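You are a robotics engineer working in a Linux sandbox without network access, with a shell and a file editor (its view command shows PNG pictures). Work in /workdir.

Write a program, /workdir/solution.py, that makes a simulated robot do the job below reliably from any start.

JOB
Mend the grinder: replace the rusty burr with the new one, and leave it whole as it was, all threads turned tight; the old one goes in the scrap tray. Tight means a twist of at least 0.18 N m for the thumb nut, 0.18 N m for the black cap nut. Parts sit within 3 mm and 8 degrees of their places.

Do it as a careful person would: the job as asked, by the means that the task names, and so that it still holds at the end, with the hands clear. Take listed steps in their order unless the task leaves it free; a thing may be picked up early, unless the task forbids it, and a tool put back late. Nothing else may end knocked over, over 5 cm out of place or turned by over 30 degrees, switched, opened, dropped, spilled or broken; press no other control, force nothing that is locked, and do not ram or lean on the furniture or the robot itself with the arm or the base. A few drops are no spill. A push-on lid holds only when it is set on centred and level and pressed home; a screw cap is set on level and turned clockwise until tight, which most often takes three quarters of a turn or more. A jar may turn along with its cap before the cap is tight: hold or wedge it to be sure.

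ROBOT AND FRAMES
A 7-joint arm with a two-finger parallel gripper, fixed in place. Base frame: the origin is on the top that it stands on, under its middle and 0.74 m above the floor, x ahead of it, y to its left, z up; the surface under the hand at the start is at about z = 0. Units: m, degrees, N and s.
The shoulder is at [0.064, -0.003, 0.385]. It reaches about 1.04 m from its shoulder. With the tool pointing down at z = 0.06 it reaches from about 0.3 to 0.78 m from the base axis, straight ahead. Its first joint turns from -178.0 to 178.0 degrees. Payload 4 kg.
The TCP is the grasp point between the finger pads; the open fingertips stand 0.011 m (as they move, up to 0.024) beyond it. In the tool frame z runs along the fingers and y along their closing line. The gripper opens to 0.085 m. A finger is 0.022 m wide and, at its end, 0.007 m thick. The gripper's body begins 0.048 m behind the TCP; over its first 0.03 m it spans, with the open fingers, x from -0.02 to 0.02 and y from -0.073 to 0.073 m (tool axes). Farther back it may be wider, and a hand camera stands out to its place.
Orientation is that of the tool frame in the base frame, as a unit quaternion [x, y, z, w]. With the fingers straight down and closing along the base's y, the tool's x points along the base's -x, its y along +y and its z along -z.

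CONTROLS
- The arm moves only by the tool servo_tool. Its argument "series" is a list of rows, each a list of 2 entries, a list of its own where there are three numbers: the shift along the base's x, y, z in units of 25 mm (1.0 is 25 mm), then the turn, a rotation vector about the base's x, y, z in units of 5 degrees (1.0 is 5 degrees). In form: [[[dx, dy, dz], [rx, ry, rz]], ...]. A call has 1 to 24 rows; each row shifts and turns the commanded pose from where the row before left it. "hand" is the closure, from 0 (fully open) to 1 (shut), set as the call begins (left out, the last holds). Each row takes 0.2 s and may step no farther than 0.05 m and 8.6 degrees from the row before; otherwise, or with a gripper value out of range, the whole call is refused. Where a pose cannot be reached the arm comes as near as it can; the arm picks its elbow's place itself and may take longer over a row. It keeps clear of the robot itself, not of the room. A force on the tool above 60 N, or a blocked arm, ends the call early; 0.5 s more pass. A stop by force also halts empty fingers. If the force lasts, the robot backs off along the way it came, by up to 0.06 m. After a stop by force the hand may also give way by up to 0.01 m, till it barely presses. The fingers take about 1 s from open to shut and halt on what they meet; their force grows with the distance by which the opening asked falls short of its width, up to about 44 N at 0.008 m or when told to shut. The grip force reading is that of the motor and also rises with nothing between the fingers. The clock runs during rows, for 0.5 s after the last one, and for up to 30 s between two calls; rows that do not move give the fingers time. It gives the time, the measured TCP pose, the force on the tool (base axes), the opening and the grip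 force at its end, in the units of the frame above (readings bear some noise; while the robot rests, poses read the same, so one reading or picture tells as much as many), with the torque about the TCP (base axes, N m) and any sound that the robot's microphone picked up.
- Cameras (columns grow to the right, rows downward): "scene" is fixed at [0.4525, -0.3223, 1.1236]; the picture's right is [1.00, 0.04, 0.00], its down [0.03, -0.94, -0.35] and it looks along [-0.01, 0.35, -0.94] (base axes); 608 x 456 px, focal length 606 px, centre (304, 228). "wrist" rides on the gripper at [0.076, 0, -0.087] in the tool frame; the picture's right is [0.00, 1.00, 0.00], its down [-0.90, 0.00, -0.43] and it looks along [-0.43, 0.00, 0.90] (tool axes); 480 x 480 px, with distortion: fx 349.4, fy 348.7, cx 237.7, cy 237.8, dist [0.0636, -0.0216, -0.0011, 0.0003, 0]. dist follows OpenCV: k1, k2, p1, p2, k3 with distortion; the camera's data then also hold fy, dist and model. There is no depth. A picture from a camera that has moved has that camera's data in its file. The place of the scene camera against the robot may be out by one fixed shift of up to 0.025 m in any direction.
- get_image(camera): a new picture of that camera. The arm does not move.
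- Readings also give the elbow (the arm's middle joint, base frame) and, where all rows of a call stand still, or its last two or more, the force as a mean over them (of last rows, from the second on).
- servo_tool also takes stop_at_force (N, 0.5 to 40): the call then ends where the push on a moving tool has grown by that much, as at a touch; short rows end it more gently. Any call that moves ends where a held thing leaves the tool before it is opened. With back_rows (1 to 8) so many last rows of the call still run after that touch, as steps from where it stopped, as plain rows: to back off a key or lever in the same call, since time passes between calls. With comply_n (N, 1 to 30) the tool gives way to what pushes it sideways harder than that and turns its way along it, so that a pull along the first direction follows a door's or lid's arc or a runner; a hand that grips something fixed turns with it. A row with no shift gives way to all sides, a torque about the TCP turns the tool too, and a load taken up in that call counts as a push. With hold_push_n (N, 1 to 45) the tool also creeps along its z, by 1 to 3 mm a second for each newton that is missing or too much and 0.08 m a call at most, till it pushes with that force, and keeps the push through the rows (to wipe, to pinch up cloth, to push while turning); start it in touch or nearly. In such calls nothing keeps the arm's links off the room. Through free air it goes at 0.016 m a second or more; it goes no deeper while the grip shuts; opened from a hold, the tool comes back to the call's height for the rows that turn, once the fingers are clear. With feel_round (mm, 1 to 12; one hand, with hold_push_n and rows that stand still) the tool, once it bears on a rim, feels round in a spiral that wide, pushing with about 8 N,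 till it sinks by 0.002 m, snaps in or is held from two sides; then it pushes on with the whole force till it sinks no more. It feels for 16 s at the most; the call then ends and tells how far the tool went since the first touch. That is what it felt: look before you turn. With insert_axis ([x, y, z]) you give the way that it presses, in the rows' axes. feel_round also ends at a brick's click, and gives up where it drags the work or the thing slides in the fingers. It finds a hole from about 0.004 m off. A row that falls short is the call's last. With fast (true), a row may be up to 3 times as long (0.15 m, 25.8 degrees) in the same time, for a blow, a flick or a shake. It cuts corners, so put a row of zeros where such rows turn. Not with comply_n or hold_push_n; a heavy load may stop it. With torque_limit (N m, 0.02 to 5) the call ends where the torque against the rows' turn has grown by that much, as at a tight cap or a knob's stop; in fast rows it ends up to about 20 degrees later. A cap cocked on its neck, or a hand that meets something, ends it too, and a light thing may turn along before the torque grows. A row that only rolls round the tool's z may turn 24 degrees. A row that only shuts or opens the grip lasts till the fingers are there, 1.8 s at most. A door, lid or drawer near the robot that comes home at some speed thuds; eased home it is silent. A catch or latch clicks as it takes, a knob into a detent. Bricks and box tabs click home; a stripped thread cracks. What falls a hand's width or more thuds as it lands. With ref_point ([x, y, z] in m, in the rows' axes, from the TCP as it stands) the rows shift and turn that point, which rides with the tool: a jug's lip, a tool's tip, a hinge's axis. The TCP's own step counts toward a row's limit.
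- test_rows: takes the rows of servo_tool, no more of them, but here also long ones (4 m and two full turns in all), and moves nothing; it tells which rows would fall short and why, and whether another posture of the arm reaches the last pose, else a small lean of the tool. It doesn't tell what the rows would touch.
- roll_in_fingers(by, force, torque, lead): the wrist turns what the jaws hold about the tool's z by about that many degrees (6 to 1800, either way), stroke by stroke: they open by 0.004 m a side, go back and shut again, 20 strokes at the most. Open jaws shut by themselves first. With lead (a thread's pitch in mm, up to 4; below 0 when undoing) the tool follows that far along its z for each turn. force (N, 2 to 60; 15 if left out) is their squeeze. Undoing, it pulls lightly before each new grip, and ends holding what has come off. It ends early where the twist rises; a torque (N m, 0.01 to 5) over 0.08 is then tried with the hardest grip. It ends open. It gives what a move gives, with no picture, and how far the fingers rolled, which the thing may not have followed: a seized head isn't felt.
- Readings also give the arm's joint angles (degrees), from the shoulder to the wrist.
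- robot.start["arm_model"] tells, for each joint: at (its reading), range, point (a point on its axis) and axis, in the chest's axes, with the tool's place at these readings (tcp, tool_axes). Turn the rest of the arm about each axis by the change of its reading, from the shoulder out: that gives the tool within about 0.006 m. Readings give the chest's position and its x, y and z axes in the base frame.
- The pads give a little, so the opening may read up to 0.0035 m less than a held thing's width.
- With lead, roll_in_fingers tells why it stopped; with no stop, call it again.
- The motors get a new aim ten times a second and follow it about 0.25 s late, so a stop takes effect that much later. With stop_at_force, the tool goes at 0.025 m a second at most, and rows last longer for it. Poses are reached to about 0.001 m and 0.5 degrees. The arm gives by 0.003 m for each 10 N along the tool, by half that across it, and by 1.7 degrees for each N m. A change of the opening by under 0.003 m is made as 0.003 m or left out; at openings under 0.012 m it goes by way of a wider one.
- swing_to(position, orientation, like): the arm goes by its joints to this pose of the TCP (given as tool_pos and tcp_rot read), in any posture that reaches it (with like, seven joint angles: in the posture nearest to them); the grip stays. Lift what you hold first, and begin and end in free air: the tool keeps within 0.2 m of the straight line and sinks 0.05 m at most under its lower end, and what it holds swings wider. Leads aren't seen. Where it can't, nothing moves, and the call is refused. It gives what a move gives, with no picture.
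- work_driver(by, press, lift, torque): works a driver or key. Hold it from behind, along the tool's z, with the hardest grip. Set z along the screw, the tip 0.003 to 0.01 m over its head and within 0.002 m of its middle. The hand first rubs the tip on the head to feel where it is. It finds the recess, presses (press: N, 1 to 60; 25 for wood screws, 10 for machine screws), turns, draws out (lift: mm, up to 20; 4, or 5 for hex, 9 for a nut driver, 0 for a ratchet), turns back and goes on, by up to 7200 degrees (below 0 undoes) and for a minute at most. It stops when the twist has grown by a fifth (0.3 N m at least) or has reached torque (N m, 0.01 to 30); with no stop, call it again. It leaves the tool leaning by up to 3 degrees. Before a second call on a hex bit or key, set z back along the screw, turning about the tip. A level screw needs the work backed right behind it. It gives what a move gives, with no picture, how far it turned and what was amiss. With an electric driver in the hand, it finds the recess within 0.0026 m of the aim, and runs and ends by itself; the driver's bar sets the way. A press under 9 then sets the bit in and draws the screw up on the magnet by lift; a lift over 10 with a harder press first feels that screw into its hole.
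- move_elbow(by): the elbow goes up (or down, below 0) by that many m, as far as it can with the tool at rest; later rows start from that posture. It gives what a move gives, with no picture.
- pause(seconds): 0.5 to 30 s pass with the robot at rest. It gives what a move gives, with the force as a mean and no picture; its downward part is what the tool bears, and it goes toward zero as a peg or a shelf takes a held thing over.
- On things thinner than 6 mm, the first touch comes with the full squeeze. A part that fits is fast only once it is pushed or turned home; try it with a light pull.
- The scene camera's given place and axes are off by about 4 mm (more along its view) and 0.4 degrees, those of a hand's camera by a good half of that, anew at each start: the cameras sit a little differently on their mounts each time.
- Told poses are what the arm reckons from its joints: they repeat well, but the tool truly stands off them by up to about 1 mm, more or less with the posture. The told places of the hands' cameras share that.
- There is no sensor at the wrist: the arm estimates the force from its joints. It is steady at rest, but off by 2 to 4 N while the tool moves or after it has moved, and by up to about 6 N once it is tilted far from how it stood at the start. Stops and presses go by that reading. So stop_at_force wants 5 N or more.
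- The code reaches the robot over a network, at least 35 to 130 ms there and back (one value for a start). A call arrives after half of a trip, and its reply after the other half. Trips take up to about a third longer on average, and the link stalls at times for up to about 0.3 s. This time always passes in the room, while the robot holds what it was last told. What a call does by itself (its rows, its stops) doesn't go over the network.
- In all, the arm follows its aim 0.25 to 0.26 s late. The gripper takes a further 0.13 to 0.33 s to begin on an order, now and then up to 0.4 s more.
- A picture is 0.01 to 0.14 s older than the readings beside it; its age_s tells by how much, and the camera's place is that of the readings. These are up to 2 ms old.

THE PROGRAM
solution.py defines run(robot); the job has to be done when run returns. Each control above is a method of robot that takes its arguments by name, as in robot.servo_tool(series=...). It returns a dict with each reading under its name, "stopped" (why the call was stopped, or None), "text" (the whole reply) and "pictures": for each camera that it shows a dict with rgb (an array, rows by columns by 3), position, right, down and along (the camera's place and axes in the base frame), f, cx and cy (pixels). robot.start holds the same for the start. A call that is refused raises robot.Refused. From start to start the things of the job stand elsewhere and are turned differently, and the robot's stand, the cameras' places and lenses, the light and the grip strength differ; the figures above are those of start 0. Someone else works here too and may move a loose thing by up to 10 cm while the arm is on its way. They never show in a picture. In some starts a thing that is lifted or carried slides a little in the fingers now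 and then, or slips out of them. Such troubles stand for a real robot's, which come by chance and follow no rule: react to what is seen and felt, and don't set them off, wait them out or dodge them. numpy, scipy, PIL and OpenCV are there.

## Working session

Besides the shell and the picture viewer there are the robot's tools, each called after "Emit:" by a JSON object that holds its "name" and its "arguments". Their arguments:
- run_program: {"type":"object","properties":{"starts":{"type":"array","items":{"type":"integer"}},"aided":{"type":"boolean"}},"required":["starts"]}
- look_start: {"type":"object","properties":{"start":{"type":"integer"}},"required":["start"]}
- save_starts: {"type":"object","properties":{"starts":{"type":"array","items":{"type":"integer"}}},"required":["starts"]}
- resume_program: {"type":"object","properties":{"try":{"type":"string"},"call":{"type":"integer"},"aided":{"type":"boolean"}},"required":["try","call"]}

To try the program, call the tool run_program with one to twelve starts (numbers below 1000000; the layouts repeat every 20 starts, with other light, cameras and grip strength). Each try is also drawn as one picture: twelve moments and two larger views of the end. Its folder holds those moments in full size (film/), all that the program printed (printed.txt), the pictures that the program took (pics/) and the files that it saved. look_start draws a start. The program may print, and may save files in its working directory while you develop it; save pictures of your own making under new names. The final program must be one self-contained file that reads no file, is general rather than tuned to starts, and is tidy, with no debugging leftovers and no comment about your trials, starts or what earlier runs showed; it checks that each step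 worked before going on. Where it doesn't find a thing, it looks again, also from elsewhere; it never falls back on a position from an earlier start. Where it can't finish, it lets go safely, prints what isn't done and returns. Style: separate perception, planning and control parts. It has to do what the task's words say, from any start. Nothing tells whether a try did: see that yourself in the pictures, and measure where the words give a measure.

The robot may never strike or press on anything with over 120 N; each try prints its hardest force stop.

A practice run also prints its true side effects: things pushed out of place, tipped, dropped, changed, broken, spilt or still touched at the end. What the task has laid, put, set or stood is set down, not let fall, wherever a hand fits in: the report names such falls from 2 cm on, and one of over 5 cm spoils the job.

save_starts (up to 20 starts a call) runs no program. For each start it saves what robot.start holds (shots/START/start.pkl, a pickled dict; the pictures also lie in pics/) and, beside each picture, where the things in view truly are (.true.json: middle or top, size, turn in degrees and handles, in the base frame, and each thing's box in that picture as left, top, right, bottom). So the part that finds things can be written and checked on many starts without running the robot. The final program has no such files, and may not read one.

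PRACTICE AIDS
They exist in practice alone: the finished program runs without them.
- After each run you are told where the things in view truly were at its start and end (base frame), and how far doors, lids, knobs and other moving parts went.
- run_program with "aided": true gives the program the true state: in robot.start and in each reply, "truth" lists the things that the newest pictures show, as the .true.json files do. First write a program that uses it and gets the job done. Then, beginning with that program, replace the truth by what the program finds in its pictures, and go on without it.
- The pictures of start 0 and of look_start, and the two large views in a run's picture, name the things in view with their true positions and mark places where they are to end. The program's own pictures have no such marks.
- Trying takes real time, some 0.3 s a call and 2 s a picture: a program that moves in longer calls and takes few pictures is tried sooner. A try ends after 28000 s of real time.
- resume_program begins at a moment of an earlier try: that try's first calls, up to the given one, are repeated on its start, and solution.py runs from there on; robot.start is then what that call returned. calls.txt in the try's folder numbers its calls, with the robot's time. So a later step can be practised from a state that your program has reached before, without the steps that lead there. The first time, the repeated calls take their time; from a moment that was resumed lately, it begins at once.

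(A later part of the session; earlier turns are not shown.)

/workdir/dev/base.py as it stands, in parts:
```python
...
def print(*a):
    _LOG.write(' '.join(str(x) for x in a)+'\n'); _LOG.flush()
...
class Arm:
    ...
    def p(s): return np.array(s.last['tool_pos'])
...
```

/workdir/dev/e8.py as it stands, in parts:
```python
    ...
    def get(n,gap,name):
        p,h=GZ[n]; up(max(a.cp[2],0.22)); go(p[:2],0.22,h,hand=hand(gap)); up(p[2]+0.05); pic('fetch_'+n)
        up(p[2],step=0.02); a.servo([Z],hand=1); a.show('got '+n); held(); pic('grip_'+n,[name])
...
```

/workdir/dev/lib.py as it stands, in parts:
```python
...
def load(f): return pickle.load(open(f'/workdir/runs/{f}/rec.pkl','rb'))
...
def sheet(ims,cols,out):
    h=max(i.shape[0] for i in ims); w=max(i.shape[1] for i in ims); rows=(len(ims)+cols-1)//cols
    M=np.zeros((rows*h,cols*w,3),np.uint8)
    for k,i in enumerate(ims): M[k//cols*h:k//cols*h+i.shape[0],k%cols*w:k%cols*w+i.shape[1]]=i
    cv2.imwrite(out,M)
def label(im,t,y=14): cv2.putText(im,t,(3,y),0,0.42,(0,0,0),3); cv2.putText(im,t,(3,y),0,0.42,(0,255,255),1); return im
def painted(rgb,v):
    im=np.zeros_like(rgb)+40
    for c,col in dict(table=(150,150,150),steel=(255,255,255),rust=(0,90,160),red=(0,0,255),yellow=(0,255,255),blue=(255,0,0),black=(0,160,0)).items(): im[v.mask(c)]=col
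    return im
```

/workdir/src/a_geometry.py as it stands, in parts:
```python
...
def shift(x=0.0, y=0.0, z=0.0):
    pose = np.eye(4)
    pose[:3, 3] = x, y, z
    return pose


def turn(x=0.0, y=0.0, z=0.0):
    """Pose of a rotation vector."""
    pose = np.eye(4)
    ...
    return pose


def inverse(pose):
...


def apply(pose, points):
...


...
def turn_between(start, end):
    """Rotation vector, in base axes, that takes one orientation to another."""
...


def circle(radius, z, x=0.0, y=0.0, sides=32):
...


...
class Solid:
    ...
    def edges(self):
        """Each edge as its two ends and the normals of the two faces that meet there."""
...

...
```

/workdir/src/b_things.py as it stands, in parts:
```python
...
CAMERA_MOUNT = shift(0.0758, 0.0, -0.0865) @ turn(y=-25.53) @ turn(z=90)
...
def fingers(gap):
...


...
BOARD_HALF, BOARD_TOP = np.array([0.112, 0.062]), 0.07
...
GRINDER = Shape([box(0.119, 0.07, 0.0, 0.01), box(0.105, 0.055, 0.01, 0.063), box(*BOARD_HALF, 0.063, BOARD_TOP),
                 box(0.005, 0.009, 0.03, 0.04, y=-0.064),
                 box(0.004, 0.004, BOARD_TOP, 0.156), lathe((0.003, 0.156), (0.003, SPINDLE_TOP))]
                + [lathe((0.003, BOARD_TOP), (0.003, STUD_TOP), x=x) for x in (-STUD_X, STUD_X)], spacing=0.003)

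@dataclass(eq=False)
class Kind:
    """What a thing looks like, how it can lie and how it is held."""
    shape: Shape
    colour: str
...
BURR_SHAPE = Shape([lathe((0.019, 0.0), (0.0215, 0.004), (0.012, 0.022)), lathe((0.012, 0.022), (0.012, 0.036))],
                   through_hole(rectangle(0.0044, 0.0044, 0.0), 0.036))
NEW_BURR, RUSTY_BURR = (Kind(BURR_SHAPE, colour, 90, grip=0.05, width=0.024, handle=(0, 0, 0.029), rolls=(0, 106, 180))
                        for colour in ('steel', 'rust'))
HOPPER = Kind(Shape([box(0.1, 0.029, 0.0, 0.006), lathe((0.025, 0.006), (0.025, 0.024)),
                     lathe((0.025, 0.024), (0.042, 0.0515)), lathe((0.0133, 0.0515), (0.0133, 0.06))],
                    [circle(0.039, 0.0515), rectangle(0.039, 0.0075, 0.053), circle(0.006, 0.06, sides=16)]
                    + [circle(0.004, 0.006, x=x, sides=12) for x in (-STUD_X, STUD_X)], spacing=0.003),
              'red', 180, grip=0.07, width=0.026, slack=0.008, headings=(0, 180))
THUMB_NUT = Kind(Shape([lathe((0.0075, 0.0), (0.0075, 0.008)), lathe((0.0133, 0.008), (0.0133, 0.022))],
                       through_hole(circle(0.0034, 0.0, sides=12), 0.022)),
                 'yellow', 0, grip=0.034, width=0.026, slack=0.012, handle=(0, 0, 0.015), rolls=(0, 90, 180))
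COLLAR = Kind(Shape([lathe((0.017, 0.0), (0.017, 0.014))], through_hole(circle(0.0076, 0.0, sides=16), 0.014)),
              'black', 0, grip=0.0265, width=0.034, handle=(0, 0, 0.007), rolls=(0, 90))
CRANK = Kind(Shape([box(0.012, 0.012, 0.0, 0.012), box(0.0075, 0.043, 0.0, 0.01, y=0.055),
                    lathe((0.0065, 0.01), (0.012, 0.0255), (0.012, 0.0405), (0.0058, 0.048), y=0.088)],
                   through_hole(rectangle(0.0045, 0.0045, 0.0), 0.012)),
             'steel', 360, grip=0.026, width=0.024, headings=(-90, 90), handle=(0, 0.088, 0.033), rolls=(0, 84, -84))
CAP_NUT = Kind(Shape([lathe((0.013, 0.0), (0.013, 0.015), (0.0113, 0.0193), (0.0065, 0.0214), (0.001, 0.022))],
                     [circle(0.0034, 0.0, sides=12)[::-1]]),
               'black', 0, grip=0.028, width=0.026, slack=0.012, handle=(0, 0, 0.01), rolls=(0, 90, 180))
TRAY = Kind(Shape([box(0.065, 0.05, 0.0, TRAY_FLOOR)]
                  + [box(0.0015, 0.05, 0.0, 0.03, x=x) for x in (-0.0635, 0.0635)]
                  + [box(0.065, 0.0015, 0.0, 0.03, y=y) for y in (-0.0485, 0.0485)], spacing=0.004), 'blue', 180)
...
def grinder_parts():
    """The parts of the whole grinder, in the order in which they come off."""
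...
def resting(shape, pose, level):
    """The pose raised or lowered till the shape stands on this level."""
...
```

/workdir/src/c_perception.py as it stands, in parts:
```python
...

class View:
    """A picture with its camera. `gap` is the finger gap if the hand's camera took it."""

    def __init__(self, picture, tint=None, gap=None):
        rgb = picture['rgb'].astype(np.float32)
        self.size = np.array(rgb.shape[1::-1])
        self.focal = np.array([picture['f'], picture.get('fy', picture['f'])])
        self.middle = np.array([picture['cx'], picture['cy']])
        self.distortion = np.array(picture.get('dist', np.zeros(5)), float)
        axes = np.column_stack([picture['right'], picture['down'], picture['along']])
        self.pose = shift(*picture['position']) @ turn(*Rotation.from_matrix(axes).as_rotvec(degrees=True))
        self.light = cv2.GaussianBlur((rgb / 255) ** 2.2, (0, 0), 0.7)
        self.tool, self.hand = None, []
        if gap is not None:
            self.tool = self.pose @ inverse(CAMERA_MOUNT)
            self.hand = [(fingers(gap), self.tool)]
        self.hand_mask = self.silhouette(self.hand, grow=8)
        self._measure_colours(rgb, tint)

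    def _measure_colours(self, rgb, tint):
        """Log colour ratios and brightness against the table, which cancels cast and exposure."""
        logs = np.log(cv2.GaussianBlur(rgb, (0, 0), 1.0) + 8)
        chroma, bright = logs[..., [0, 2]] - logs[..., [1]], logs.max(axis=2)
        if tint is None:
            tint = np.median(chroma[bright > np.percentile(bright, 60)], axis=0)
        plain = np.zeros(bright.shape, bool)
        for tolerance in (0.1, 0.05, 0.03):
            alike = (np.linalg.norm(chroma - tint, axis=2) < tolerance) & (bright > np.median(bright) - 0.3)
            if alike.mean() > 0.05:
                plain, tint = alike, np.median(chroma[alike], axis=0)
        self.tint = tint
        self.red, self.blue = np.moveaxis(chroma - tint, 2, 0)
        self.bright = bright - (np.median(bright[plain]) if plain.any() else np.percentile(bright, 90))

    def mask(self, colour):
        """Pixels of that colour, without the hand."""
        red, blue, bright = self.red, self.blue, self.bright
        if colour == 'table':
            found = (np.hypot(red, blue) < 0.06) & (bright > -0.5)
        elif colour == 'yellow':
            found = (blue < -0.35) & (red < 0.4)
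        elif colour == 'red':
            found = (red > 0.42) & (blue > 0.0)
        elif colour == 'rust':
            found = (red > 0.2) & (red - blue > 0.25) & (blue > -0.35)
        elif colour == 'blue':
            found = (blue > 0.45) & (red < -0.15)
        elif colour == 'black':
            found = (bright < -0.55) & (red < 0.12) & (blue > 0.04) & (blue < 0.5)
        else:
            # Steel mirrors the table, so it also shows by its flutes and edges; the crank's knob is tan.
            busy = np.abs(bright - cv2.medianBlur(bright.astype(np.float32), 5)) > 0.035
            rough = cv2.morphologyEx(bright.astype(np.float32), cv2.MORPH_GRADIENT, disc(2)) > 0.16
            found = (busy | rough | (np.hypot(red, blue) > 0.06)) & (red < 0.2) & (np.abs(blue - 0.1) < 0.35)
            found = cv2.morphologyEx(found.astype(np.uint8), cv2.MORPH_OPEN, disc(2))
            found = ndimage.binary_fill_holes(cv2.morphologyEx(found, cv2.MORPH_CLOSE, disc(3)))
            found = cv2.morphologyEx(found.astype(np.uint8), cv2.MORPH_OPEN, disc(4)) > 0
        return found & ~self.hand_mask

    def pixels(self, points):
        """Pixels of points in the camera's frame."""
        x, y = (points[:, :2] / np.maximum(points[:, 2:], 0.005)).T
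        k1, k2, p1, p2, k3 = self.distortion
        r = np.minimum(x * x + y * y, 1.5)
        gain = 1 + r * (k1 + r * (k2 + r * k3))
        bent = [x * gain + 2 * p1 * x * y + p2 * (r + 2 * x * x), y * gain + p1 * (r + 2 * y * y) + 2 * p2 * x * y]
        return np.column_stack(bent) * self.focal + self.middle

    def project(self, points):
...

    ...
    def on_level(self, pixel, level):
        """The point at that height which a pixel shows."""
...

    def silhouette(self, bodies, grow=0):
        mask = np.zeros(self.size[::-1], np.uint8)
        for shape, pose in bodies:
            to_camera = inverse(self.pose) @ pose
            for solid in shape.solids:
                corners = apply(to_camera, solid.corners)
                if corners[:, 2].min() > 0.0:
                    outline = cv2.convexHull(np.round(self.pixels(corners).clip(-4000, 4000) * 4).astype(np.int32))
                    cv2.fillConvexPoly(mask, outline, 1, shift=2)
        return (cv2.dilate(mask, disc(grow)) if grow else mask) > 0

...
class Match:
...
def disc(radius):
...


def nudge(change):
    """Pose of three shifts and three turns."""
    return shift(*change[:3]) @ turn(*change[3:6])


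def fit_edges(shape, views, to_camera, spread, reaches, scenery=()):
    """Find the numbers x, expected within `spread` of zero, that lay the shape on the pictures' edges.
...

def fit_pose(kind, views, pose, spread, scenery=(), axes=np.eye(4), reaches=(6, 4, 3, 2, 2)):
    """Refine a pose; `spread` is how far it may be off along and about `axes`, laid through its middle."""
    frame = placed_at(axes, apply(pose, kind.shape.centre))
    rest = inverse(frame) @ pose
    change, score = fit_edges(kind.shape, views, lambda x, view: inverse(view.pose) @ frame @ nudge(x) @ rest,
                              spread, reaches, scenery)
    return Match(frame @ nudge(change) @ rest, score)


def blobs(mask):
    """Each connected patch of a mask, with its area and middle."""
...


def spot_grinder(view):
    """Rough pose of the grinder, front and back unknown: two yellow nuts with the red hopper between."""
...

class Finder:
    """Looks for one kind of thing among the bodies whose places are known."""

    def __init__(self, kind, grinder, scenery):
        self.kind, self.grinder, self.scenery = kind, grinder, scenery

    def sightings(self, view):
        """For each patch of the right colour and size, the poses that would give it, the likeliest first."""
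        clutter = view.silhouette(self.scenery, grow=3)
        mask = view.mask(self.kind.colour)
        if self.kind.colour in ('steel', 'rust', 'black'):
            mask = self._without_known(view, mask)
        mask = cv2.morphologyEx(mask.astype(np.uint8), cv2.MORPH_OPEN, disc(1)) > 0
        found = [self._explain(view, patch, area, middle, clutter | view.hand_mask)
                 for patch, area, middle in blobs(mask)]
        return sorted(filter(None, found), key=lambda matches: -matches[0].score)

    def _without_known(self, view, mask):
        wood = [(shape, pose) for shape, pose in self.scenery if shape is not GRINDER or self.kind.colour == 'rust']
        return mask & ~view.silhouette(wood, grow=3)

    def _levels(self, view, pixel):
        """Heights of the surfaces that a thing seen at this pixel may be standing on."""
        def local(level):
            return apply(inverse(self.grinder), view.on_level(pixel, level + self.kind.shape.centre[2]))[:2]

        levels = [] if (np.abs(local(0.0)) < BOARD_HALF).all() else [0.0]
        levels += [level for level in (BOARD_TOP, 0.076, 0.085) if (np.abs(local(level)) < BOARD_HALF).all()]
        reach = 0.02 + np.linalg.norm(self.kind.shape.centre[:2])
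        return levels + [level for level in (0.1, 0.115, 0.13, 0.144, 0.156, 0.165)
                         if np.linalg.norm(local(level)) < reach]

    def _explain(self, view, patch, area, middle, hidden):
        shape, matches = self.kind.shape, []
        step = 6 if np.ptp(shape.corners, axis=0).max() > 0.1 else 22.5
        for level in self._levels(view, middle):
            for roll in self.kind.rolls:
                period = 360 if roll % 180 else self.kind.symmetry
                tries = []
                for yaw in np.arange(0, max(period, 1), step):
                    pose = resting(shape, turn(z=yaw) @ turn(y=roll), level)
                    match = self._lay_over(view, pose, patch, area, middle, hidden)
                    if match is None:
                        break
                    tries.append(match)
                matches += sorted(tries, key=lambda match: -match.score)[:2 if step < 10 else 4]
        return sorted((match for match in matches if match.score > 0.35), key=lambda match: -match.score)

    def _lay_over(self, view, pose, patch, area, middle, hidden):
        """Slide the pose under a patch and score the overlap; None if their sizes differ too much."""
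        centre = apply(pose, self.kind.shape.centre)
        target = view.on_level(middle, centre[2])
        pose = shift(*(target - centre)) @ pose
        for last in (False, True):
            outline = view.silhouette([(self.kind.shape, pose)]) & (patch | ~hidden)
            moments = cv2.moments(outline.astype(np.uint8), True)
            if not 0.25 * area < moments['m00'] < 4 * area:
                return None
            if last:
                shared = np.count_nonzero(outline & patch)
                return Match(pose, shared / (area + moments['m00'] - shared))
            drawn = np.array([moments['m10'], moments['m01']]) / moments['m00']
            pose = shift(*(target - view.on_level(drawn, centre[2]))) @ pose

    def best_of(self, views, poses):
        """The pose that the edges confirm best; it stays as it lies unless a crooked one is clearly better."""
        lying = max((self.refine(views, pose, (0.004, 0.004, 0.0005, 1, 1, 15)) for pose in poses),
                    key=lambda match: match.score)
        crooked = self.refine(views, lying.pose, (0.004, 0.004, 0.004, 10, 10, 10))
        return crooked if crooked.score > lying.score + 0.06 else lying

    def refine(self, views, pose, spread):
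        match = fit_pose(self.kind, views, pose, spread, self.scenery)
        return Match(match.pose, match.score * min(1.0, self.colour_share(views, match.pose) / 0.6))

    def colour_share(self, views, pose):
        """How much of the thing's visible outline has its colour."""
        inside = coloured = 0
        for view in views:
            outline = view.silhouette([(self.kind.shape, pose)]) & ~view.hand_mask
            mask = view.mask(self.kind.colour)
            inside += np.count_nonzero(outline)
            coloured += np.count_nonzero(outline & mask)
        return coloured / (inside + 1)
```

View /workdir/v/a.png

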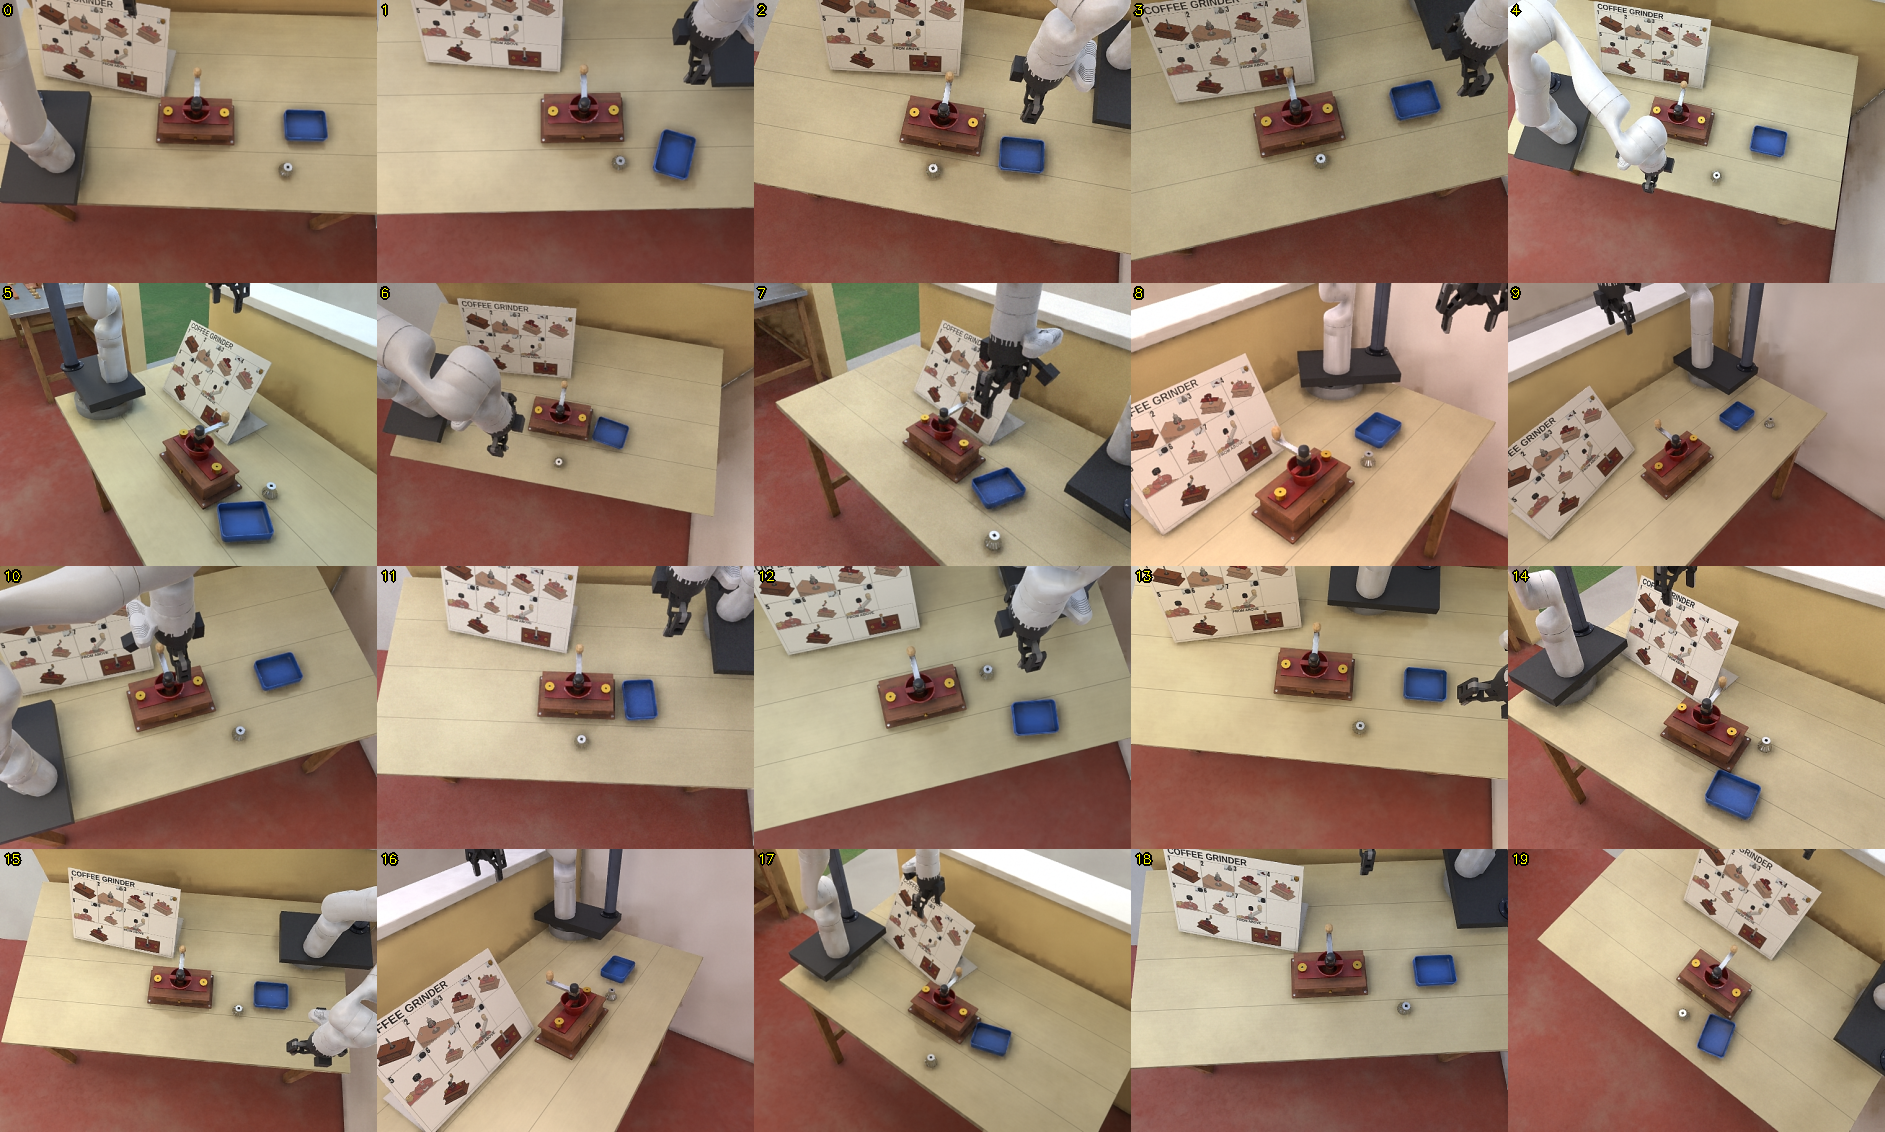

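```bash
cd /workdir && python3 - <<'E'
exec(open('/workdir/dev/lib.py').read())
# mount constancy
for s in range(20):
    st=pickle.load(open(f'shots/{s}/start.pkl','rb')); v=View(st['pictures']['wrist'],gap=0.085)
    T=shift(*st['tool_pos']); T[:3,:3]=Rotation.from_quat(st['tcp_rot']).as_matrix()
    d=inverse(T)@v.tool
    print(s,d[:3,3]*1e3,turn_between(np.eye(4),d),v.focal,end=' | ' if s%2==0 else '\n')
print([k for k in st])
# shadow chroma
for s in (0,1,2,3,5,8,12,13,16):
    st=pickle.load(open(f'shots/{s}/start.pkl','rb')); p=st['pictures']['scene']; v=View(p)
    g=spot_grinder(v)
    logs=np.log(cv2.GaussianBlur(p['rgb'].astype(np.float32),(0,0),1.0)+8); ch=logs[...,[0,2]]-logs[...,[1]]
    px=np.round(v.project(apply(g,circle(0.2,0,sides=100)))).astype(int).clip(0,[607,455])
    v=View(p,np.median(ch[px[:,1],px[:,0]],axis=0))
    ring=v.silhouette([(GRINDER,g)],grow=30)&~v.silhouette([(GRINDER,g),(HOPPER.shape,g@shift(z=.07))],grow=5)&(np.hypot(v.red,v.blue)<0.25)
    print(s,v.tint,[(round(b,1),int(m.sum()),np.median(v.red[m]).round(3).item(),np.median(v.blue[m]).round(3).item()) for b in (0,-.1,-.2,-.3,-.4,-.5) if (m:=ring&(abs(v.bright-b)<.05)).sum()>20])
for r,idx in (('009_start9',(7,19,27,33,34)),('011_start22',(12,19,26,52)),('011_start29',(31,32,33,61))):
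    rec=load(r)
    for i in idx:
        v=View(rec[i][1],gap=rec[i][3]['finger_gap']); ring=(np.hypot(v.red,v.blue)<0.2)&~v.hand_mask
        print(r,i,v.tint,[(round(b,1),int(m.sum()),np.median(v.red[m]).round(3).item(),np.median(v.blue[m]).round(3).item()) for b in (.2,0,-.2,-.3,-.4,-.5,-.6) if (m:=ring&(abs(v.bright-b)<.05)).sum()>200])
E
```

```text
0 [ 0.09 -0.36 -0.01] [ 0.01 -0.   -0.04] [349.4 348.7] | 1 [-0.31  0.45  0.21] [0.09 0.04 0.01] [349.4 348.7]
2 [-0.54 -0.2   0.14] [ 0.02 -0.01  0.05] [349.4 348.7] | 3 [ 0.5  -0.07  0.01] [-0.04  0.05 -0.07] [349.4 348.7]
4 [0.94 0.13 0.03] [-0.06  0.02 -0.03] [349.4 348.7] | 5 [0.2  0.53 0.01] [ 0.02 -0.07 -0.04] [349.4 348.7]
6 [-0.5   0.42 -0.01] [-0.09  0.07 -0.11] [349.4 348.7] | 7 [-0.68 -0.12  0.13] [-0.06  0.06  0.01] [349.4 348.7]
8 [-0.98  0.42  0.13] [-0.02 -0.06 -0.05] [349.4 348.7] | 9 [ 0.69 -0.15  0.01] [ 0.02 -0.07  0.01] [349.4 348.7]
10 [-0.17  0.61  0.22] [0.05 0.02 0.02] [349.4 348.7] | 11 [ 0.42 -0.18 -0.17] [-0.   -0.06  0.06] [349.4 348.7]
12 [ 0.59  0.52 -0.11] [ 0.02 -0.01 -0.04] [349.4 348.7] | 13 [-0.56 -0.15  0.14] [-0.01  0.03  0.05] [349.4 348.7]
14 [-0.7   0.33  0.1 ] [0.12 0.   0.03] [349.4 348.7] | 15 [0.47 0.37 0.08] [-0.06  0.1  -0.03] [349.4 348.7]
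16 [ 0.35 -0.65 -0.07] [0.06 0.1  0.04] [349.4 348.7] | 17 [0.16 0.83 0.36] [-0.07  0.09 -0.04] [349.4 348.7]
18 [0.33 0.18 0.12] [ 0.11  0.09 -0.02] [349.4 348.7] | 19 [-0.68  0.34 -0.09] [-0.04 -0.03  0.05] [349.4 348.7]
['stopped', 'text', 'time', 'tool_pos', 'tcp_rot', 'contact_force', 'wrist_torque', 'finger_gap', 'grasp_force', 'joint angles', 'elbow', 'chest position', 'chest axes', 'pictures', 'arm_model']
0 [ 0.1  -0.22] [(0, 7473, 0.0, 0.003000000026077032), (-0.1, 3109, 0.004999999888241291, -0.010999999940395355), (-0.2, 757, 0.017000000923871994, -0.01600000075995922), (-0.3, 661, 0.03500000014901161, -0.03200000151991844), (-0.4, 149, 0.03200000151991844, 0.0020000000949949026), (-0.5, 29, -0.017999999225139618, 0.07100000232458115)]
1 [ 0.08 -0.17] [(0, 3514, 0.003000000026077032, 0.004000000189989805), (-0.1, 4992, -0.006000000052154064, 0.00800000037997961), (-0.2, 2798, 0.00800000037997961, -0.017000000923871994), (-0.3, 1090, 0.04699999839067459, -0.061000000685453415), (-0.4, 374, 0.00800000037997961, 0.004000000189989805), (-0.5, 99, -0.0010000000474974513, 0.023000000044703484)]
2 [ 0.09 -0.22] [(0, 5576, 0.0010000000474974513, 0.003000000026077032), (-0.1, 3648, 0.004000000189989805, -0.009999999776482582), (-0.2, 1514, 0.023000000044703484, -0.02800000086426735), (-0.3, 1040, 0.05000000074505806, -0.04899999871850014), (-0.4, 469, 0.041999999433755875, -0.03799999877810478), (-0.5, 148, 0.013000000268220901, 0.0020000000949949026)]
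3 [ 0.07 -0.21] [(0, 3897, 0.007000000216066837, -0.006000000052154064), (-0.1, 3593, 0.0020000000949949026, -0.004000000189989805), (-0.2, 1816, 0.012000000104308128, -0.03099999949336052), (-0.3, 1019, 0.028999999165534973, -0.03200000151991844), (-0.4, 783, 0.028999999165534973, -0.027000000700354576), (-0.5, 281, 0.029999999329447746, -0.027000000700354576)]
5 [ 0.02 -0.18] [(0, 4279, 0.003000000026077032, 0.0010000000474974513), (-0.1, 3098, 0.0010000000474974513, -0.0), (-0.2, 1157, 0.014000000432133675, -0.032999999821186066), (-0.3, 345, 0.008999999612569809, -0.0010000000474974513), (-0.4, 253, -0.004000000189989805, 0.017999999225139618), (-0.5, 183, -0.004999999888241291, 0.03400000184774399)]
8 [ 0.17 -0.23] [(0, 5419, -0.0020000000949949026, -0.0010000000474974513), (-0.1, 3113, 0.004999999888241291, -0.009999999776482582), (-0.2, 1443, 0.012000000104308128, -0.024000000208616257), (-0.3, 838, 0.02199999988079071, -0.03099999949336052), (-0.4, 379, 0.014999999664723873, -0.019999999552965164), (-0.5, 120, 0.020999999716877937, -0.008999999612569809)]
12 [ 0.04 -0.18] [(0, 5101, -0.003000000026077032, 0.010999999940395355), (-0.1, 3241, 0.003000000026077032, -0.007000000216066837), (-0.2, 900, 0.02500000037252903, -0.035999998450279236), (-0.3, 575, 0.03799999877810478, -0.050999999046325684), (-0.4, 171, 0.006000000052154064, 0.017000000923871994), (-0.5, 49, 0.009999999776482582, 0.02199999988079071)]
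13 [ 0.09 -0.24] [(0, 3577, 0.017000000923871994, -0.014000000432133675), (-0.1, 4704, 0.007000000216066837, -0.014999999664723873), (-0.2, 1194, 0.026000000536441803, -0.04600000008940697), (-0.3, 431, 0.03200000151991844, -0.02500000037252903), (-0.4, 227, 0.010999999940395355, -0.0), (-0.5, 55, 0.017000000923871994, 0.0020000000949949026)]
16 [ 0.11 -0.19] [(0, 3284, 0.0020000000949949026, -0.004000000189989805), (-0.1, 5636, 0.0020000000949949026, -0.010999999940395355), (-0.2, 1259, 0.006000000052154064, -0.017000000923871994), (-0.3, 710, 0.017000000923871994, -0.03200000151991844), (-0.4, 331, 0.00800000037997961, 0.012000000104308128), (-0.5, 134, 0.004000000189989805, 0.023000000044703484)]
009_start9 7 [ 0.11 -0.23] [(0, 98325, 0.0010000000474974513, -0.007000000216066837), (-0.2, 4853, 0.017999999225139618, -0.03799999877810478), (-0.3, 1382, 0.01899999938905239, -0.03799999877810478), (-0.4, 702, 0.017999999225139618, -0.03700000047683716), (-0.5, 442, 0.017000000923871994, -0.032999999821186066), (-0.6, 397, 0.008999999612569809, -0.019999999552965164)]
009_start9 19 [ 0.11 -0.23] [(0, 82035, 0.0010000000474974513, -0.006000000052154064), (-0.2, 14469, -0.0020000000949949026, 0.009999999776482582), (-0.3, 4748, 0.006000000052154064, 0.007000000216066837), (-0.4, 3377, 0.007000000216066837, -0.004000000189989805), (-0.5, 2446, 0.006000000052154064, -0.003000000026077032), (-0.6, 1791, 0.004999999888241291, 0.01899999938905239)]
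009_start9 27 [ 0.11 -0.23] [(0, 18945, 0.003000000026077032, -0.003000000026077032), (-0.2, 10060, 0.012000000104308128, -0.02199999988079071), (-0.3, 4143, 0.02800000086426735, -0.029999999329447746), (-0.4, 4351, 0.032999999821186066, -0.04399999976158142), (-0.5, 1703, 0.03099999949336052, -0.04500000178813934), (-0.6, 759, 0.03200000151991844, -0.050999999046325684)]
009_start9 33 [ 0.11 -0.22] [(0, 74042, 0.0010000000474974513, -0.00800000037997961), (-0.2, 5470, 0.00800000037997961, -0.012000000104308128), (-0.3, 3968, 0.007000000216066837, -0.0), (-0.4, 2683, 0.004000000189989805, -0.003000000026077032), (-0.5, 1270, 0.003000000026077032, -0.003000000026077032), (-0.6, 745, 0.004000000189989805, 0.003000000026077032)]
009_start9 34 [ 0.11 -0.23] [(0, 69224, 0.004000000189989805, -0.02199999988079071), (-0.2, 5540, 0.007000000216066837, 0.003000000026077032), (-0.3, 4614, 0.004999999888241291, -0.0020000000949949026), (-0.4, 2043, 0.0010000000474974513, 0.003000000026077032), (-0.5, 926, 0.003000000026077032, 0.004999999888241291), (-0.6, 476, 0.006000000052154064, 0.00800000037997961)]
011_start22 12 [ 0.14 -0.24] [(0, 53998, 0.0, -0.0020000000949949026), (-0.2, 7638, 0.026000000536441803, -0.027000000700354576), (-0.3, 3558, 0.02500000037252903, -0.020999999716877937), (-0.4, 2288, 0.028999999165534973, -0.028999999165534973), (-0.5, 1293, 0.03999999910593033, -0.03400000184774399), (-0.6, 544, 0.05000000074505806, -0.03700000047683716)]
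011_start22 19 [ 0.14 -0.24] [(0, 88138, 0.0010000000474974513, 0.0010000000474974513), (-0.2, 8099, 0.007000000216066837, -0.010999999940395355), (-0.3, 4427, 0.01899999938905239, -0.01899999938905239), (-0.4, 2331, 0.013000000268220901, -0.017000000923871994), (-0.5, 1239, 0.013000000268220901, -0.008999999612569809), (-0.6, 761, 0.013000000268220901, -0.0010000000474974513)]
011_start22 26 [ 0.14 -0.24] [(0, 71502, -0.0, -0.0), (-0.2, 8575, 0.014000000432133675, -0.014999999664723873), (-0.3, 4434, 0.02800000086426735, -0.013000000268220901), (-0.4, 2223, 0.035999998450279236, -0.017999999225139618), (-0.5, 1221, 0.027000000700354576, -0.004999999888241291), (-0.6, 969, 0.035999998450279236, 0.010999999940395355)]
011_start22 52 [ 0.14 -0.23] [(0.2, 616, -0.017999999225139618, 0.012000000104308128), (0, 25052, 0.004000000189989805, -0.004000000189989805), (-0.2, 24199, -0.0010000000474974513, -0.009999999776482582), (-0.3, 11307, 0.007000000216066837, -0.013000000268220901), (-0.4, 5272, 0.014999999664723873, -0.010999999940395355), (-0.5, 3067, 0.02199999988079071, -0.014999999664723873), (-0.6, 2314, 0.028999999165534973, -0.017000000923871994)]
011_start29 31 [ 0.07 -0.19] [(0, 76862, -0.0, 0.0020000000949949026), (-0.2, 12667, 0.009999999776482582, -0.020999999716877937), (-0.3, 4326, 0.020999999716877937, -0.029999999329447746), (-0.4, 2579, 0.03999999910593033, -0.03799999877810478), (-0.5, 1557, 0.04100000113248825, -0.027000000700354576), (-0.6, 1118, 0.039000000804662704, -0.014000000432133675)]
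011_start29 32 [ 0.07 -0.19] [(0, 53070, 0.0, 0.0), (-0.2, 10583, 0.012000000104308128, -0.017999999225139618), (-0.3, 6730, 0.023000000044703484, -0.03500000014901161), (-0.4, 1923, 0.04600000008940697, -0.05299999937415123), (-0.5, 1293, 0.04800000041723251, -0.041999999433755875), (-0.6, 1361, 0.07400000095367432, -0.039000000804662704)]
011_start29 33 [ 0.07 -0.19] [(0.2, 5461, -0.003000000026077032, 0.007000000216066837), (0, 54314, -0.0, 0.0010000000474974513), (-0.2, 11826, 0.012000000104308128, -0.029999999329447746), (-0.3, 4619, 0.01600000075995922, -0.02800000086426735), (-0.4, 3209, 0.014000000432133675, -0.010999999940395355), (-0.5, 1890, 0.024000000208616257, -0.017000000923871994), (-0.6, 1043, 0.04399999976158142, -0.017999999225139618)]
011_start29 61 [ 0.07 -0.19] [(0, 69716, 0.004000000189989805, -0.009999999776482582), (-0.2, 6633, 0.02800000086426735, -0.012000000104308128), (-0.3, 5161, 0.032999999821186066, -0.01600000075995922), (-0.4, 3815, 0.019999999552965164, -0.006000000052154064), (-0.5, 2314, 0.014000000432133675, 0.009999999776482582), (-0.6, 1403, 0.003000000026077032, 0.03099999949336052)]
```

```bash
cd /workdir && sed -n 1,200p dev/e10.py | cut -c1-260 | sed -n 28,90p
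```

```text
    def spot(r,ys,xs):
        for rr in (r,0.7*r,0.4*r,0):
            best=None
            for x in xs:
                for y in ys:
                    p=W(x,y); d=np.linalg.norm(p-[0.06,0])
                    if 0.33<d<0.68 and all(np.linalg.norm(p-q)>rr+rq for q,rq in busy):
                        sc=math.hypot(x,y)
                        if best is None or sc<best[0]: best=(sc,p)
            if best: break
        busy.append((best[1],r)); return best[1]
    xs=np.arange(-0.4,0.4,0.01); P={}
    for n in ('cap','collar','nutA','nutB'): P[n]=spot(0.05,[-0.17],xs)
    P['crank']=spot(0.07,[-0.18],xs); P['rusty']=spot(0.05,[-0.17],xs)
    P['hopper']=spot(0.10,[-0.17,0],[x for x in xs if abs(x)>0.26])
    def unscrew(xy,half):
        a.servo([Z]+a.rollrows(-half),hand=hand(0.036),torque_limit=0.6)
        for k in range(20):
            a.servo([Z]+a.rollrows(2*half)+[[[0,0,2*half/360/25],[0,0,0]]],hand=1)
            if (k+1)*2*half>=1900:
                z=a.cp[2]; z0=a.p[2]; f0=a.last['contact_force'][2]
                a.servo([[[0,0,0.18],[0,0,0]],Z,Z])
                print('pull',(k+1)*2*half,round((a.p[2]-z0)*1e3,1),round(a.last['contact_force'][2]-f0,1))
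                if a.p[2]-z0>0.003:
                    up(z+0.02,step=0.002,stop_at_force=10); a.show('lift')
                    if not a.last['stopped']: a.servo(a.rollrows(-half)); return
                a.move([*xy,z])
            a.servo([Z]+a.rollrows(-2*half),hand=hand(0.036))
        raise RuntimeError('stuck')
    NAME={'cap':'black cap nut','collar':'black collar','nutA':'thumb nut','nutB':'thumb nut','crank':'grinder crank','rusty':'rusty burr','hopper':'grinder hopper','new':'new burr'}
    seen=[]
    def where(n):
        out=[]
        for cam in ('wrist','scene'):
            pic('look_'+n,[NAME[n]],cam)
            out=[t['centre'] for t in a.truth if t['name']==NAME[n] and all(np.linalg.norm(np.subtract(t['centre'],q))>0.01 for q in seen) and not (n=='nutA' and np.linalg.norm(t['centre'][:2]-W(0.085,0))<0.004)]
            if out: break
        if out: seen.append(out[0]); return np.array(out[0])
    def views(n):
        q=where(n)
        if q is None or not 0.28<np.linalg.norm(q[:2]-[0.06,0])<0.72 or q[2]<-0.01: print('GONE',n,q); return
        low=np.linalg.norm(q[:2]-G)>0.15
        for dh,z in ((0,0.21),(70,0.13 if low else 0.21),(-70,0.13 if low else 0.21)):
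            go(q,max(z,a.cp[2]),az(q)+dh,hand=hand(0.05)); up(z); pic('view_'+n)
        if GEOM and low:
            h=near(yaw-90,q); up(0.22); go(q,0.22,h)
            R=tilt(h,-42)
            if R[2,0]>0: R=tilt(h,42)
            eye=q+0.15*(-(R@CAM_R[:,2])); p=eye-R@CAM_P; p[2]=max(p[2],0.05)
            a.move([*p[:2],0.22],R); a.move(p,stop_at_force=10); pic('side_'+n); up(0.22); a.move([*q[:2],0.22],down(h))
        up(0.22)
    def put(n,h,z,gap,zt):
        up(zt,step=0.02)
        if a.last['finger_gap']>0.015: go(P[n],zt,h)
        if a.last['finger_gap']<0.015: a.show('LOST '+n); up(0.25,hand=hand(0.05)); views(n); return
        pic('carry_'+n)
        if GEOM or n=='hopper':
            up(z+0.004,step=0.03); up(z-0.008,step=0.001,stop_at_force=6)
        else:
            t=rng.uniform(40,65); R=tilt(h,t)
            if R[2,0]<0: R=tilt(h,-t)
            if n=='crank': R=down(h)@Rot.from_euler('x',50*rng.choice([-1,1]),degrees=True).as_matrix()
            a.move([*P[n],zt],R); up(z+rng.uniform(0.01,0.05)+(0.03 if n=='crank' else 0),step=0.005,stop_at_force=10)
```

```bash
cd /workdir && python3 - <<'E'
s=open('src/c_perception.py').read()
a=s.index('class View:'); b=s.index('    def pixels(self, points):')
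s=s[:a]+'''class View:
    """A picture with its camera. `gap` is the finger gap if the hand's camera took it."""

    def __init__(self, picture, tint=None, gap=None):
        rgb = picture['rgb'].astype(np.float32)
        self.size = np.array(rgb.shape[1::-1])
        self.focal = np.array([picture['f'], picture.get('fy', picture['f'])])
        self.middle = np.array([picture['cx'], picture['cy']])
        self.distortion = np.array(picture.get('dist', np.zeros(5)), float)
        axes = np.column_stack([picture['right'], picture['down'], picture['along']])
        self.pose = shift(*picture['position']) @ turn(*Rotation.from_matrix(axes).as_rotvec(degrees=True))
        self.tool = None if gap is None else self.pose @ inverse(CAMERA_MOUNT)
        self.hand = [] if gap is None else [(fingers(gap), self.tool)]
        self.light = cv2.GaussianBlur((rgb / 255) ** 2.2, (0, 0), 0.7)
        logs = np.log(cv2.GaussianBlur(rgb, (0, 0), 1.0) + 8)
        self.chroma, self.level = logs[..., [0, 2]] - logs[..., [1]], logs.max(axis=2)
        if tint is None:
            tint = np.median(self.chroma[self.level > np.percentile(self.level, 60)], axis=0)
        self._balance(tint)
        self.move_camera(self.pose)

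    def move_camera(self, pose):
        self.pose = pose
        self.hand_mask = self.silhouette(self.hand, grow=8)

    def balance_on(self, points):
        """Take the table's colour from these points, most of which show it."""
        pixels = np.round(self.project(points)).astype(int).clip(0, self.size - 1)
        self._balance(np.median(self.chroma[pixels[:, 1], pixels[:, 0]], axis=0))

    def _balance(self, tint):
        """Colours are log ratios against the table, which cancels the camera's cast and exposure."""
        plain = self.level > np.percentile(self.level, 80)
        for tolerance in (0.08, 0.05, 0.03):
            alike = (np.linalg.norm(self.chroma - tint, axis=2) < tolerance) & (self.level > np.median(self.level) - 0.3)
            if alike.mean() > 0.05:
                plain, tint = alike, np.median(self.chroma[alike], axis=0)
        self.tint = tint
        red, blue = np.moveaxis(self.chroma - tint, 2, 0)
        bright = self.level - np.median(self.level[plain])
        warmth = np.clip((red - blue) / 2, 0, np.clip(-0.25 * bright, 0, 0.07))
        table = (np.hypot(red - warmth, blue + warmth) < 0.055) & (bright > -0.6)
        # Steel mirrors the table, so it also shows by its flutes and edges. The crank's knob is tan.
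        rough = cv2.morphologyEx(bright, cv2.MORPH_GRADIENT, disc(2)) > 0.16
        steel = opened((rough | ~table) & (red < 0.2) & (np.abs(blue - 0.1) < 0.35), 2)
        steel = opened(ndimage.binary_fill_holes(~opened(~steel, 3)), 4)
        self.masks = {'table': table,
                      'steel': steel,
                      'yellow': (blue < -0.35) & (red < 0.4),
                      'red': (red > 0.42) & (blue > 0.0),
                      'rust': (red > 0.2) & (red - blue > 0.25) & (blue > -0.35),
                      'blue': (blue > 0.45) & (red < -0.15),
                      'black': (bright < -0.55) & (red < 0.12) & (blue > 0.04) & (blue < 0.5)}

    def mask(self, colour):
        return self.masks[colour] & ~self.hand_mask

'''+s[b:]
s=s.replace('''def nudge(change):''','''def opened(mask, radius):
    return cv2.morphologyEx(mask.astype(np.uint8), cv2.MORPH_OPEN, disc(radius)) > 0


def grown(mask, radius):
    return cv2.dilate(mask.astype(np.uint8), disc(radius)) > 0


def nudge(change):''')
s=s.replace("return (cv2.dilate(mask, disc(grow)) if grow else mask) > 0","return grown(mask, grow)")
a=s.index('class Finder:')
s=s[:a]+'''class Finder:
    """Looks for one kind of thing among the bodies whose places are known."""

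    def __init__(self, kind, grinder, scenery):
        self.kind, self.grinder, self.scenery = kind, grinder, scenery

    def sightings(self, view):
        """For each patch of the right colour and size on the table or the grinder, the poses that would give it."""
        colour = self.kind.colour
        alike = [(shape, pose) for shape, pose in self.scenery if colour in LOOKS.get(shape, ())]
        hidden = view.silhouette(self.scenery, grow=3) | view.hand_mask
        ground = view.mask('table') | hidden
        found = []
        for patch, area, middle in blobs(opened(view.mask(colour) & ~view.silhouette(alike, grow=4), 1)):
            if ground[grown(patch, 8) & ~grown(patch, 4)].mean() > 0.4:
                found.append(self._explain(view, patch, area, middle, hidden))
        return sorted(filter(None, found), key=lambda matches: -matches[0].score)

    def _levels(self, view, pixel):
        """Heights of the surfaces that a thing seen at this pixel may be standing on."""
        def local(level):
            return apply(inverse(self.grinder), view.on_level(pixel, level + self.kind.shape.centre[2]))[:2]

        levels = [] if (np.abs(local(0.0)) < BOARD_HALF).all() else [0.0]
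        levels += [level for level in (BOARD_TOP, 0.076, 0.085) if (np.abs(local(level)) < BOARD_HALF).all()]
        reach = 0.02 + np.linalg.norm(self.kind.shape.centre[:2])
        return levels + [level for level in (0.1, 0.115, 0.13, 0.144, 0.156, 0.165)
                         if np.linalg.norm(local(level)) < reach]

    def _explain(self, view, patch, area, middle, hidden):
        shape, matches = self.kind.shape, []
        step = 6 if np.ptp(shape.corners, axis=0).max() > 0.1 else 22.5
        for level in self._levels(view, middle):
            for roll in self.kind.rolls:
                period = 360 if roll % 180 else self.kind.symmetry
                tries = []
                for yaw in np.arange(0, max(period, 1), step):
                    pose = resting(shape, turn(z=yaw) @ turn(y=roll), level)
                    match = self._lay_over(view, pose, patch, area, middle, hidden)
                    if match is None:
                        break
                    tries.append(match)
                matches += sorted(tries, key=lambda match: -match.score)[:2 if step < 10 else 4]
        return sorted((match for match in matches if match.score > 0.3), key=lambda match: -match.score)

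    def _lay_over(self, view, pose, patch, area, middle, hidden):
        """Slide the pose under a patch and score the overlap; None if their sizes differ too much."""
        centre = apply(pose, self.kind.shape.centre)
        target = view.on_level(middle, centre[2])
        pose = shift(*(target - centre)) @ pose
        for last in (False, True):
            outline = view.silhouette([(self.kind.shape, pose)]) & (patch | ~hidden)
            moments = cv2.moments(outline.astype(np.uint8), True)
            if not 0.25 * area < moments['m00'] < 4 * area:
                return None
            if last:
                shared = np.count_nonzero(outline & patch)
                return Match(pose, shared / (area + moments['m00'] - shared))
            drawn = np.array([moments['m10'], moments['m01']]) / moments['m00']
            pose = shift(*(target - view.on_level(drawn, centre[2]))) @ pose

    def identify(self, views, near):
        """The best explanation of what close pictures show near a point."""
        poses = [match.pose for view in views for matches in self.sightings(view) for match in matches
                 if np.linalg.norm((apply(match.pose, self.kind.shape.centre) - near)[:2]) < 0.05]
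        fits = sorted((self.refine(views, pose, (0.004, 0.004, 0.0005, 1, 1, 15)) for pose in poses),
                      key=lambda match: -match.score)
        if not fits:
            return Match(None, 0.0)
        crooked = max((self.refine(views, fit.pose, (0.004, 0.004, 0.004, 10, 10, 10)) for fit in fits[:3]),
                      key=lambda match: match.score)
        return crooked if crooked.score > fits[0].score + 0.06 else fits[0]

    def refine(self, views, pose, spread):
        match = fit_pose(self.kind.shape, views, pose, spread, self.scenery)
        return Match(match.pose, match.score * min(1.0, self._colour_share(views, match.pose) / 0.6))

    def _colour_share(self, views, pose):
        """How much of the thing's outline has its colour."""
        inside = coloured = 0
        for view in views:
            outline = view.silhouette([(self.kind.shape, pose)]) & ~view.hand_mask
            inside += np.count_nonzero(outline)
            coloured += np.count_nonzero(outline & view.masks[self.kind.colour])
        return coloured / (inside + 1)
'''
s=s.replace('''def fit_pose(kind, views''','''def fit_pose(shape, views''').replace("apply(pose, kind.shape.centre))\n    rest","apply(pose, shape.centre))\n    rest").replace("fit_edges(kind.shape, views, lambda","fit_edges(shape, views, lambda")
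open('src/c_perception.py','w').write(s)
s=open('src/b_things.py').read()
s=s.replace('''

@dataclass(eq=False)
class Thing:''','''
# The colours that each body may be taken for.
LOOKS = {GRINDER: ('rust',), BURR_SHAPE: ('steel', 'rust'), HOPPER.shape: ('rust',), THUMB_NUT.shape: ('yellow', 'rust'),
         COLLAR.shape: ('black', 'steel'), CRANK.shape: ('steel',), CAP_NUT.shape: ('black', 'steel'),
         TRAY.shape: ()}


@dataclass(eq=False)
class Thing:''')
open('src/b_things.py','w').write(s)
E
cat > dev/t8.py <<'E'
exec(open('/workdir/dev/lib.py').read())
ims=[]
for s in range(20):
    st=pickle.load(open(f'shots/{s}/start.pkl','rb')); p=st['pictures']['scene']; v=View(p)
    T={t['name']:t for t in json.load(open(f'shots/{s}/pics/000_scene.true.json'))['things']}
    g=spot_grinder(v); t=T['grinder hopper']
    v.balance_on(apply(g,circle(0.2,0,sides=100))); g=spot_grinder(v)
    G=shift(*t['centre'][:2])@turn(z=t['yaw'])
    v.move_camera(shift(*(G-g)[:3,3])@v.pose)
    sc=[(GRINDER,G)]+[(q.kind.shape,G@q.seat) for q in grinder_parts()]
    out=[]
    t0=time.time()
    for kind,c in ((TRAY,T['bmill scrap']['top']),(NEW_BURR,T['new burr']['centre'])):
        S=Finder(kind,G,sc).sightings(v)
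        out.append([(round(m[0].score,2),int(1e3*np.linalg.norm(apply(m[0].pose,kind.shape.centre)[:2]-c[:2]))) for m in S])
        if kind is TRAY: sc=sc+[(TRAY.shape,shift(*c[:2])@turn(z=T['bmill scrap']['yaw']))]
    print(s,out,round(time.time()-t0,1))
    ims.append(label(cv2.resize(painted(p['rgb'],v),None,fx=0.55,fy=0.55,interpolation=cv2.INTER_AREA),str(s)))
sheet(ims,5,'v/a.png')
E
python3 dev/t8.py
```

```text
0 [[(np.float64(0.86), 3)], [(np.float64(0.78), 90), (np.float64(0.78), 182), (np.float64(0.75), 395), (np.float64(0.74), 2), (np.float64(0.58), 122)]] 0.2
1 [[(np.float64(0.91), 2)], [(np.float64(0.8), 1), (np.float64(0.72), 68), (np.float64(0.69), 926), (np.float64(0.54), 176)]] 0.2
2 [[(np.float64(0.89), 1)], [(np.float64(0.83), 200), (np.float64(0.72), 7), (np.float64(0.69), 303), (np.float64(0.52), 204), (np.float64(0.5), 328), (np.float64(0.46), 233)]] 0.2
3 [[(np.float64(0.89), 5)], [(np.float64(0.82), 278), (np.float64(0.78), 3), (np.float64(0.76), 523), (np.float64(0.54), 175)]] 0.2
4 [[(np.float64(0.88), 2)], [(np.float64(0.85), 233), (np.float64(0.77), 5), (np.float64(0.74), 168), (np.float64(0.7), 241), (np.float64(0.63), 131)]] 0.2
5 [[(np.float64(0.92), 4)], [(np.float64(0.95), 132), (np.float64(0.86), 183), (np.float64(0.76), 88), (np.float64(0.66), 17), (np.float64(0.36), 182)]] 0.2
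6 [[(np.float64(0.89), 2)], [(np.float64(0.92), 147), (np.float64(0.62), 7), (np.float64(0.5), 216)]] 0.1
7 [[(np.float64(0.85), 1)], [(np.float64(0.84), 204), (np.float64(0.84), 134), (np.float64(0.83), 260), (np.float64(0.58), 6), (np.float64(0.35), 122)]] 0.2
8 [[(np.float64(0.87), 7)], [(np.float64(0.61), 112), (np.float64(0.5), 12), (np.float64(0.41), 340)]] 0.1
9 [[(np.float64(0.85), 8)], [(np.float64(0.78), 3), (np.float64(0.44), 93)]] 0.1
10 [[(np.float64(0.89), 6)], [(np.float64(0.82), 1), (np.float64(0.78), 182), (np.float64(0.7), 105), (np.float64(0.7), 252)]] 0.2
11 [[(np.float64(0.87), 1)], [(np.float64(0.82), 9), (np.float64(0.67), 212), (np.float64(0.45), 179)]] 0.2
12 [[(np.float64(0.92), 5)], [(np.float64(0.8), 3), (np.float64(0.77), 127)]] 0.1
13 [[(np.float64(0.89), 4)], [(np.float64(0.74), 7), (np.float64(0.73), 750), (np.float64(0.69), 565), (np.float64(0.69), 247), (np.float64(0.66), 98)]] 0.2
14 [[(np.float64(0.91), 2)], [(np.float64(0.79), 140), (np.float64(0.76), 258), (np.float64(0.75), 3), (np.float64(0.63), 56), (np.float64(0.58), 251)]] 0.2
15 [[(np.float64(0.87), 2)], [(np.float64(0.68), 5), (np.float64(0.6), 101), (np.float64(0.45), 128)]] 0.1
16 [[(np.float64(0.84), 1)], [(np.float64(0.72), 3), (np.float64(0.55), 124)]] 0.1
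17 [[(np.float64(0.88), 2)], [(np.float64(0.92), 243), (np.float64(0.63), 19), (np.float64(0.6), 225), (np.float64(0.32), 655)]] 0.2
18 [[(np.float64(0.88), 0)], [(np.float64(0.76), 147), (np.float64(0.73), 130), (np.float64(0.69), 10), (np.float64(0.63), 117)]] 0.2
19 [[(np.float64(0.92), 1)], [(np.float64(0.82), 252), (np.float64(0.73), 197), (np.float64(0.72), 1), (np.float64(0.7), 188), (np.float64(0.69), 743), (np.float64(0.62), 190), (np.float64(0.62), 132)]] 0.3
```

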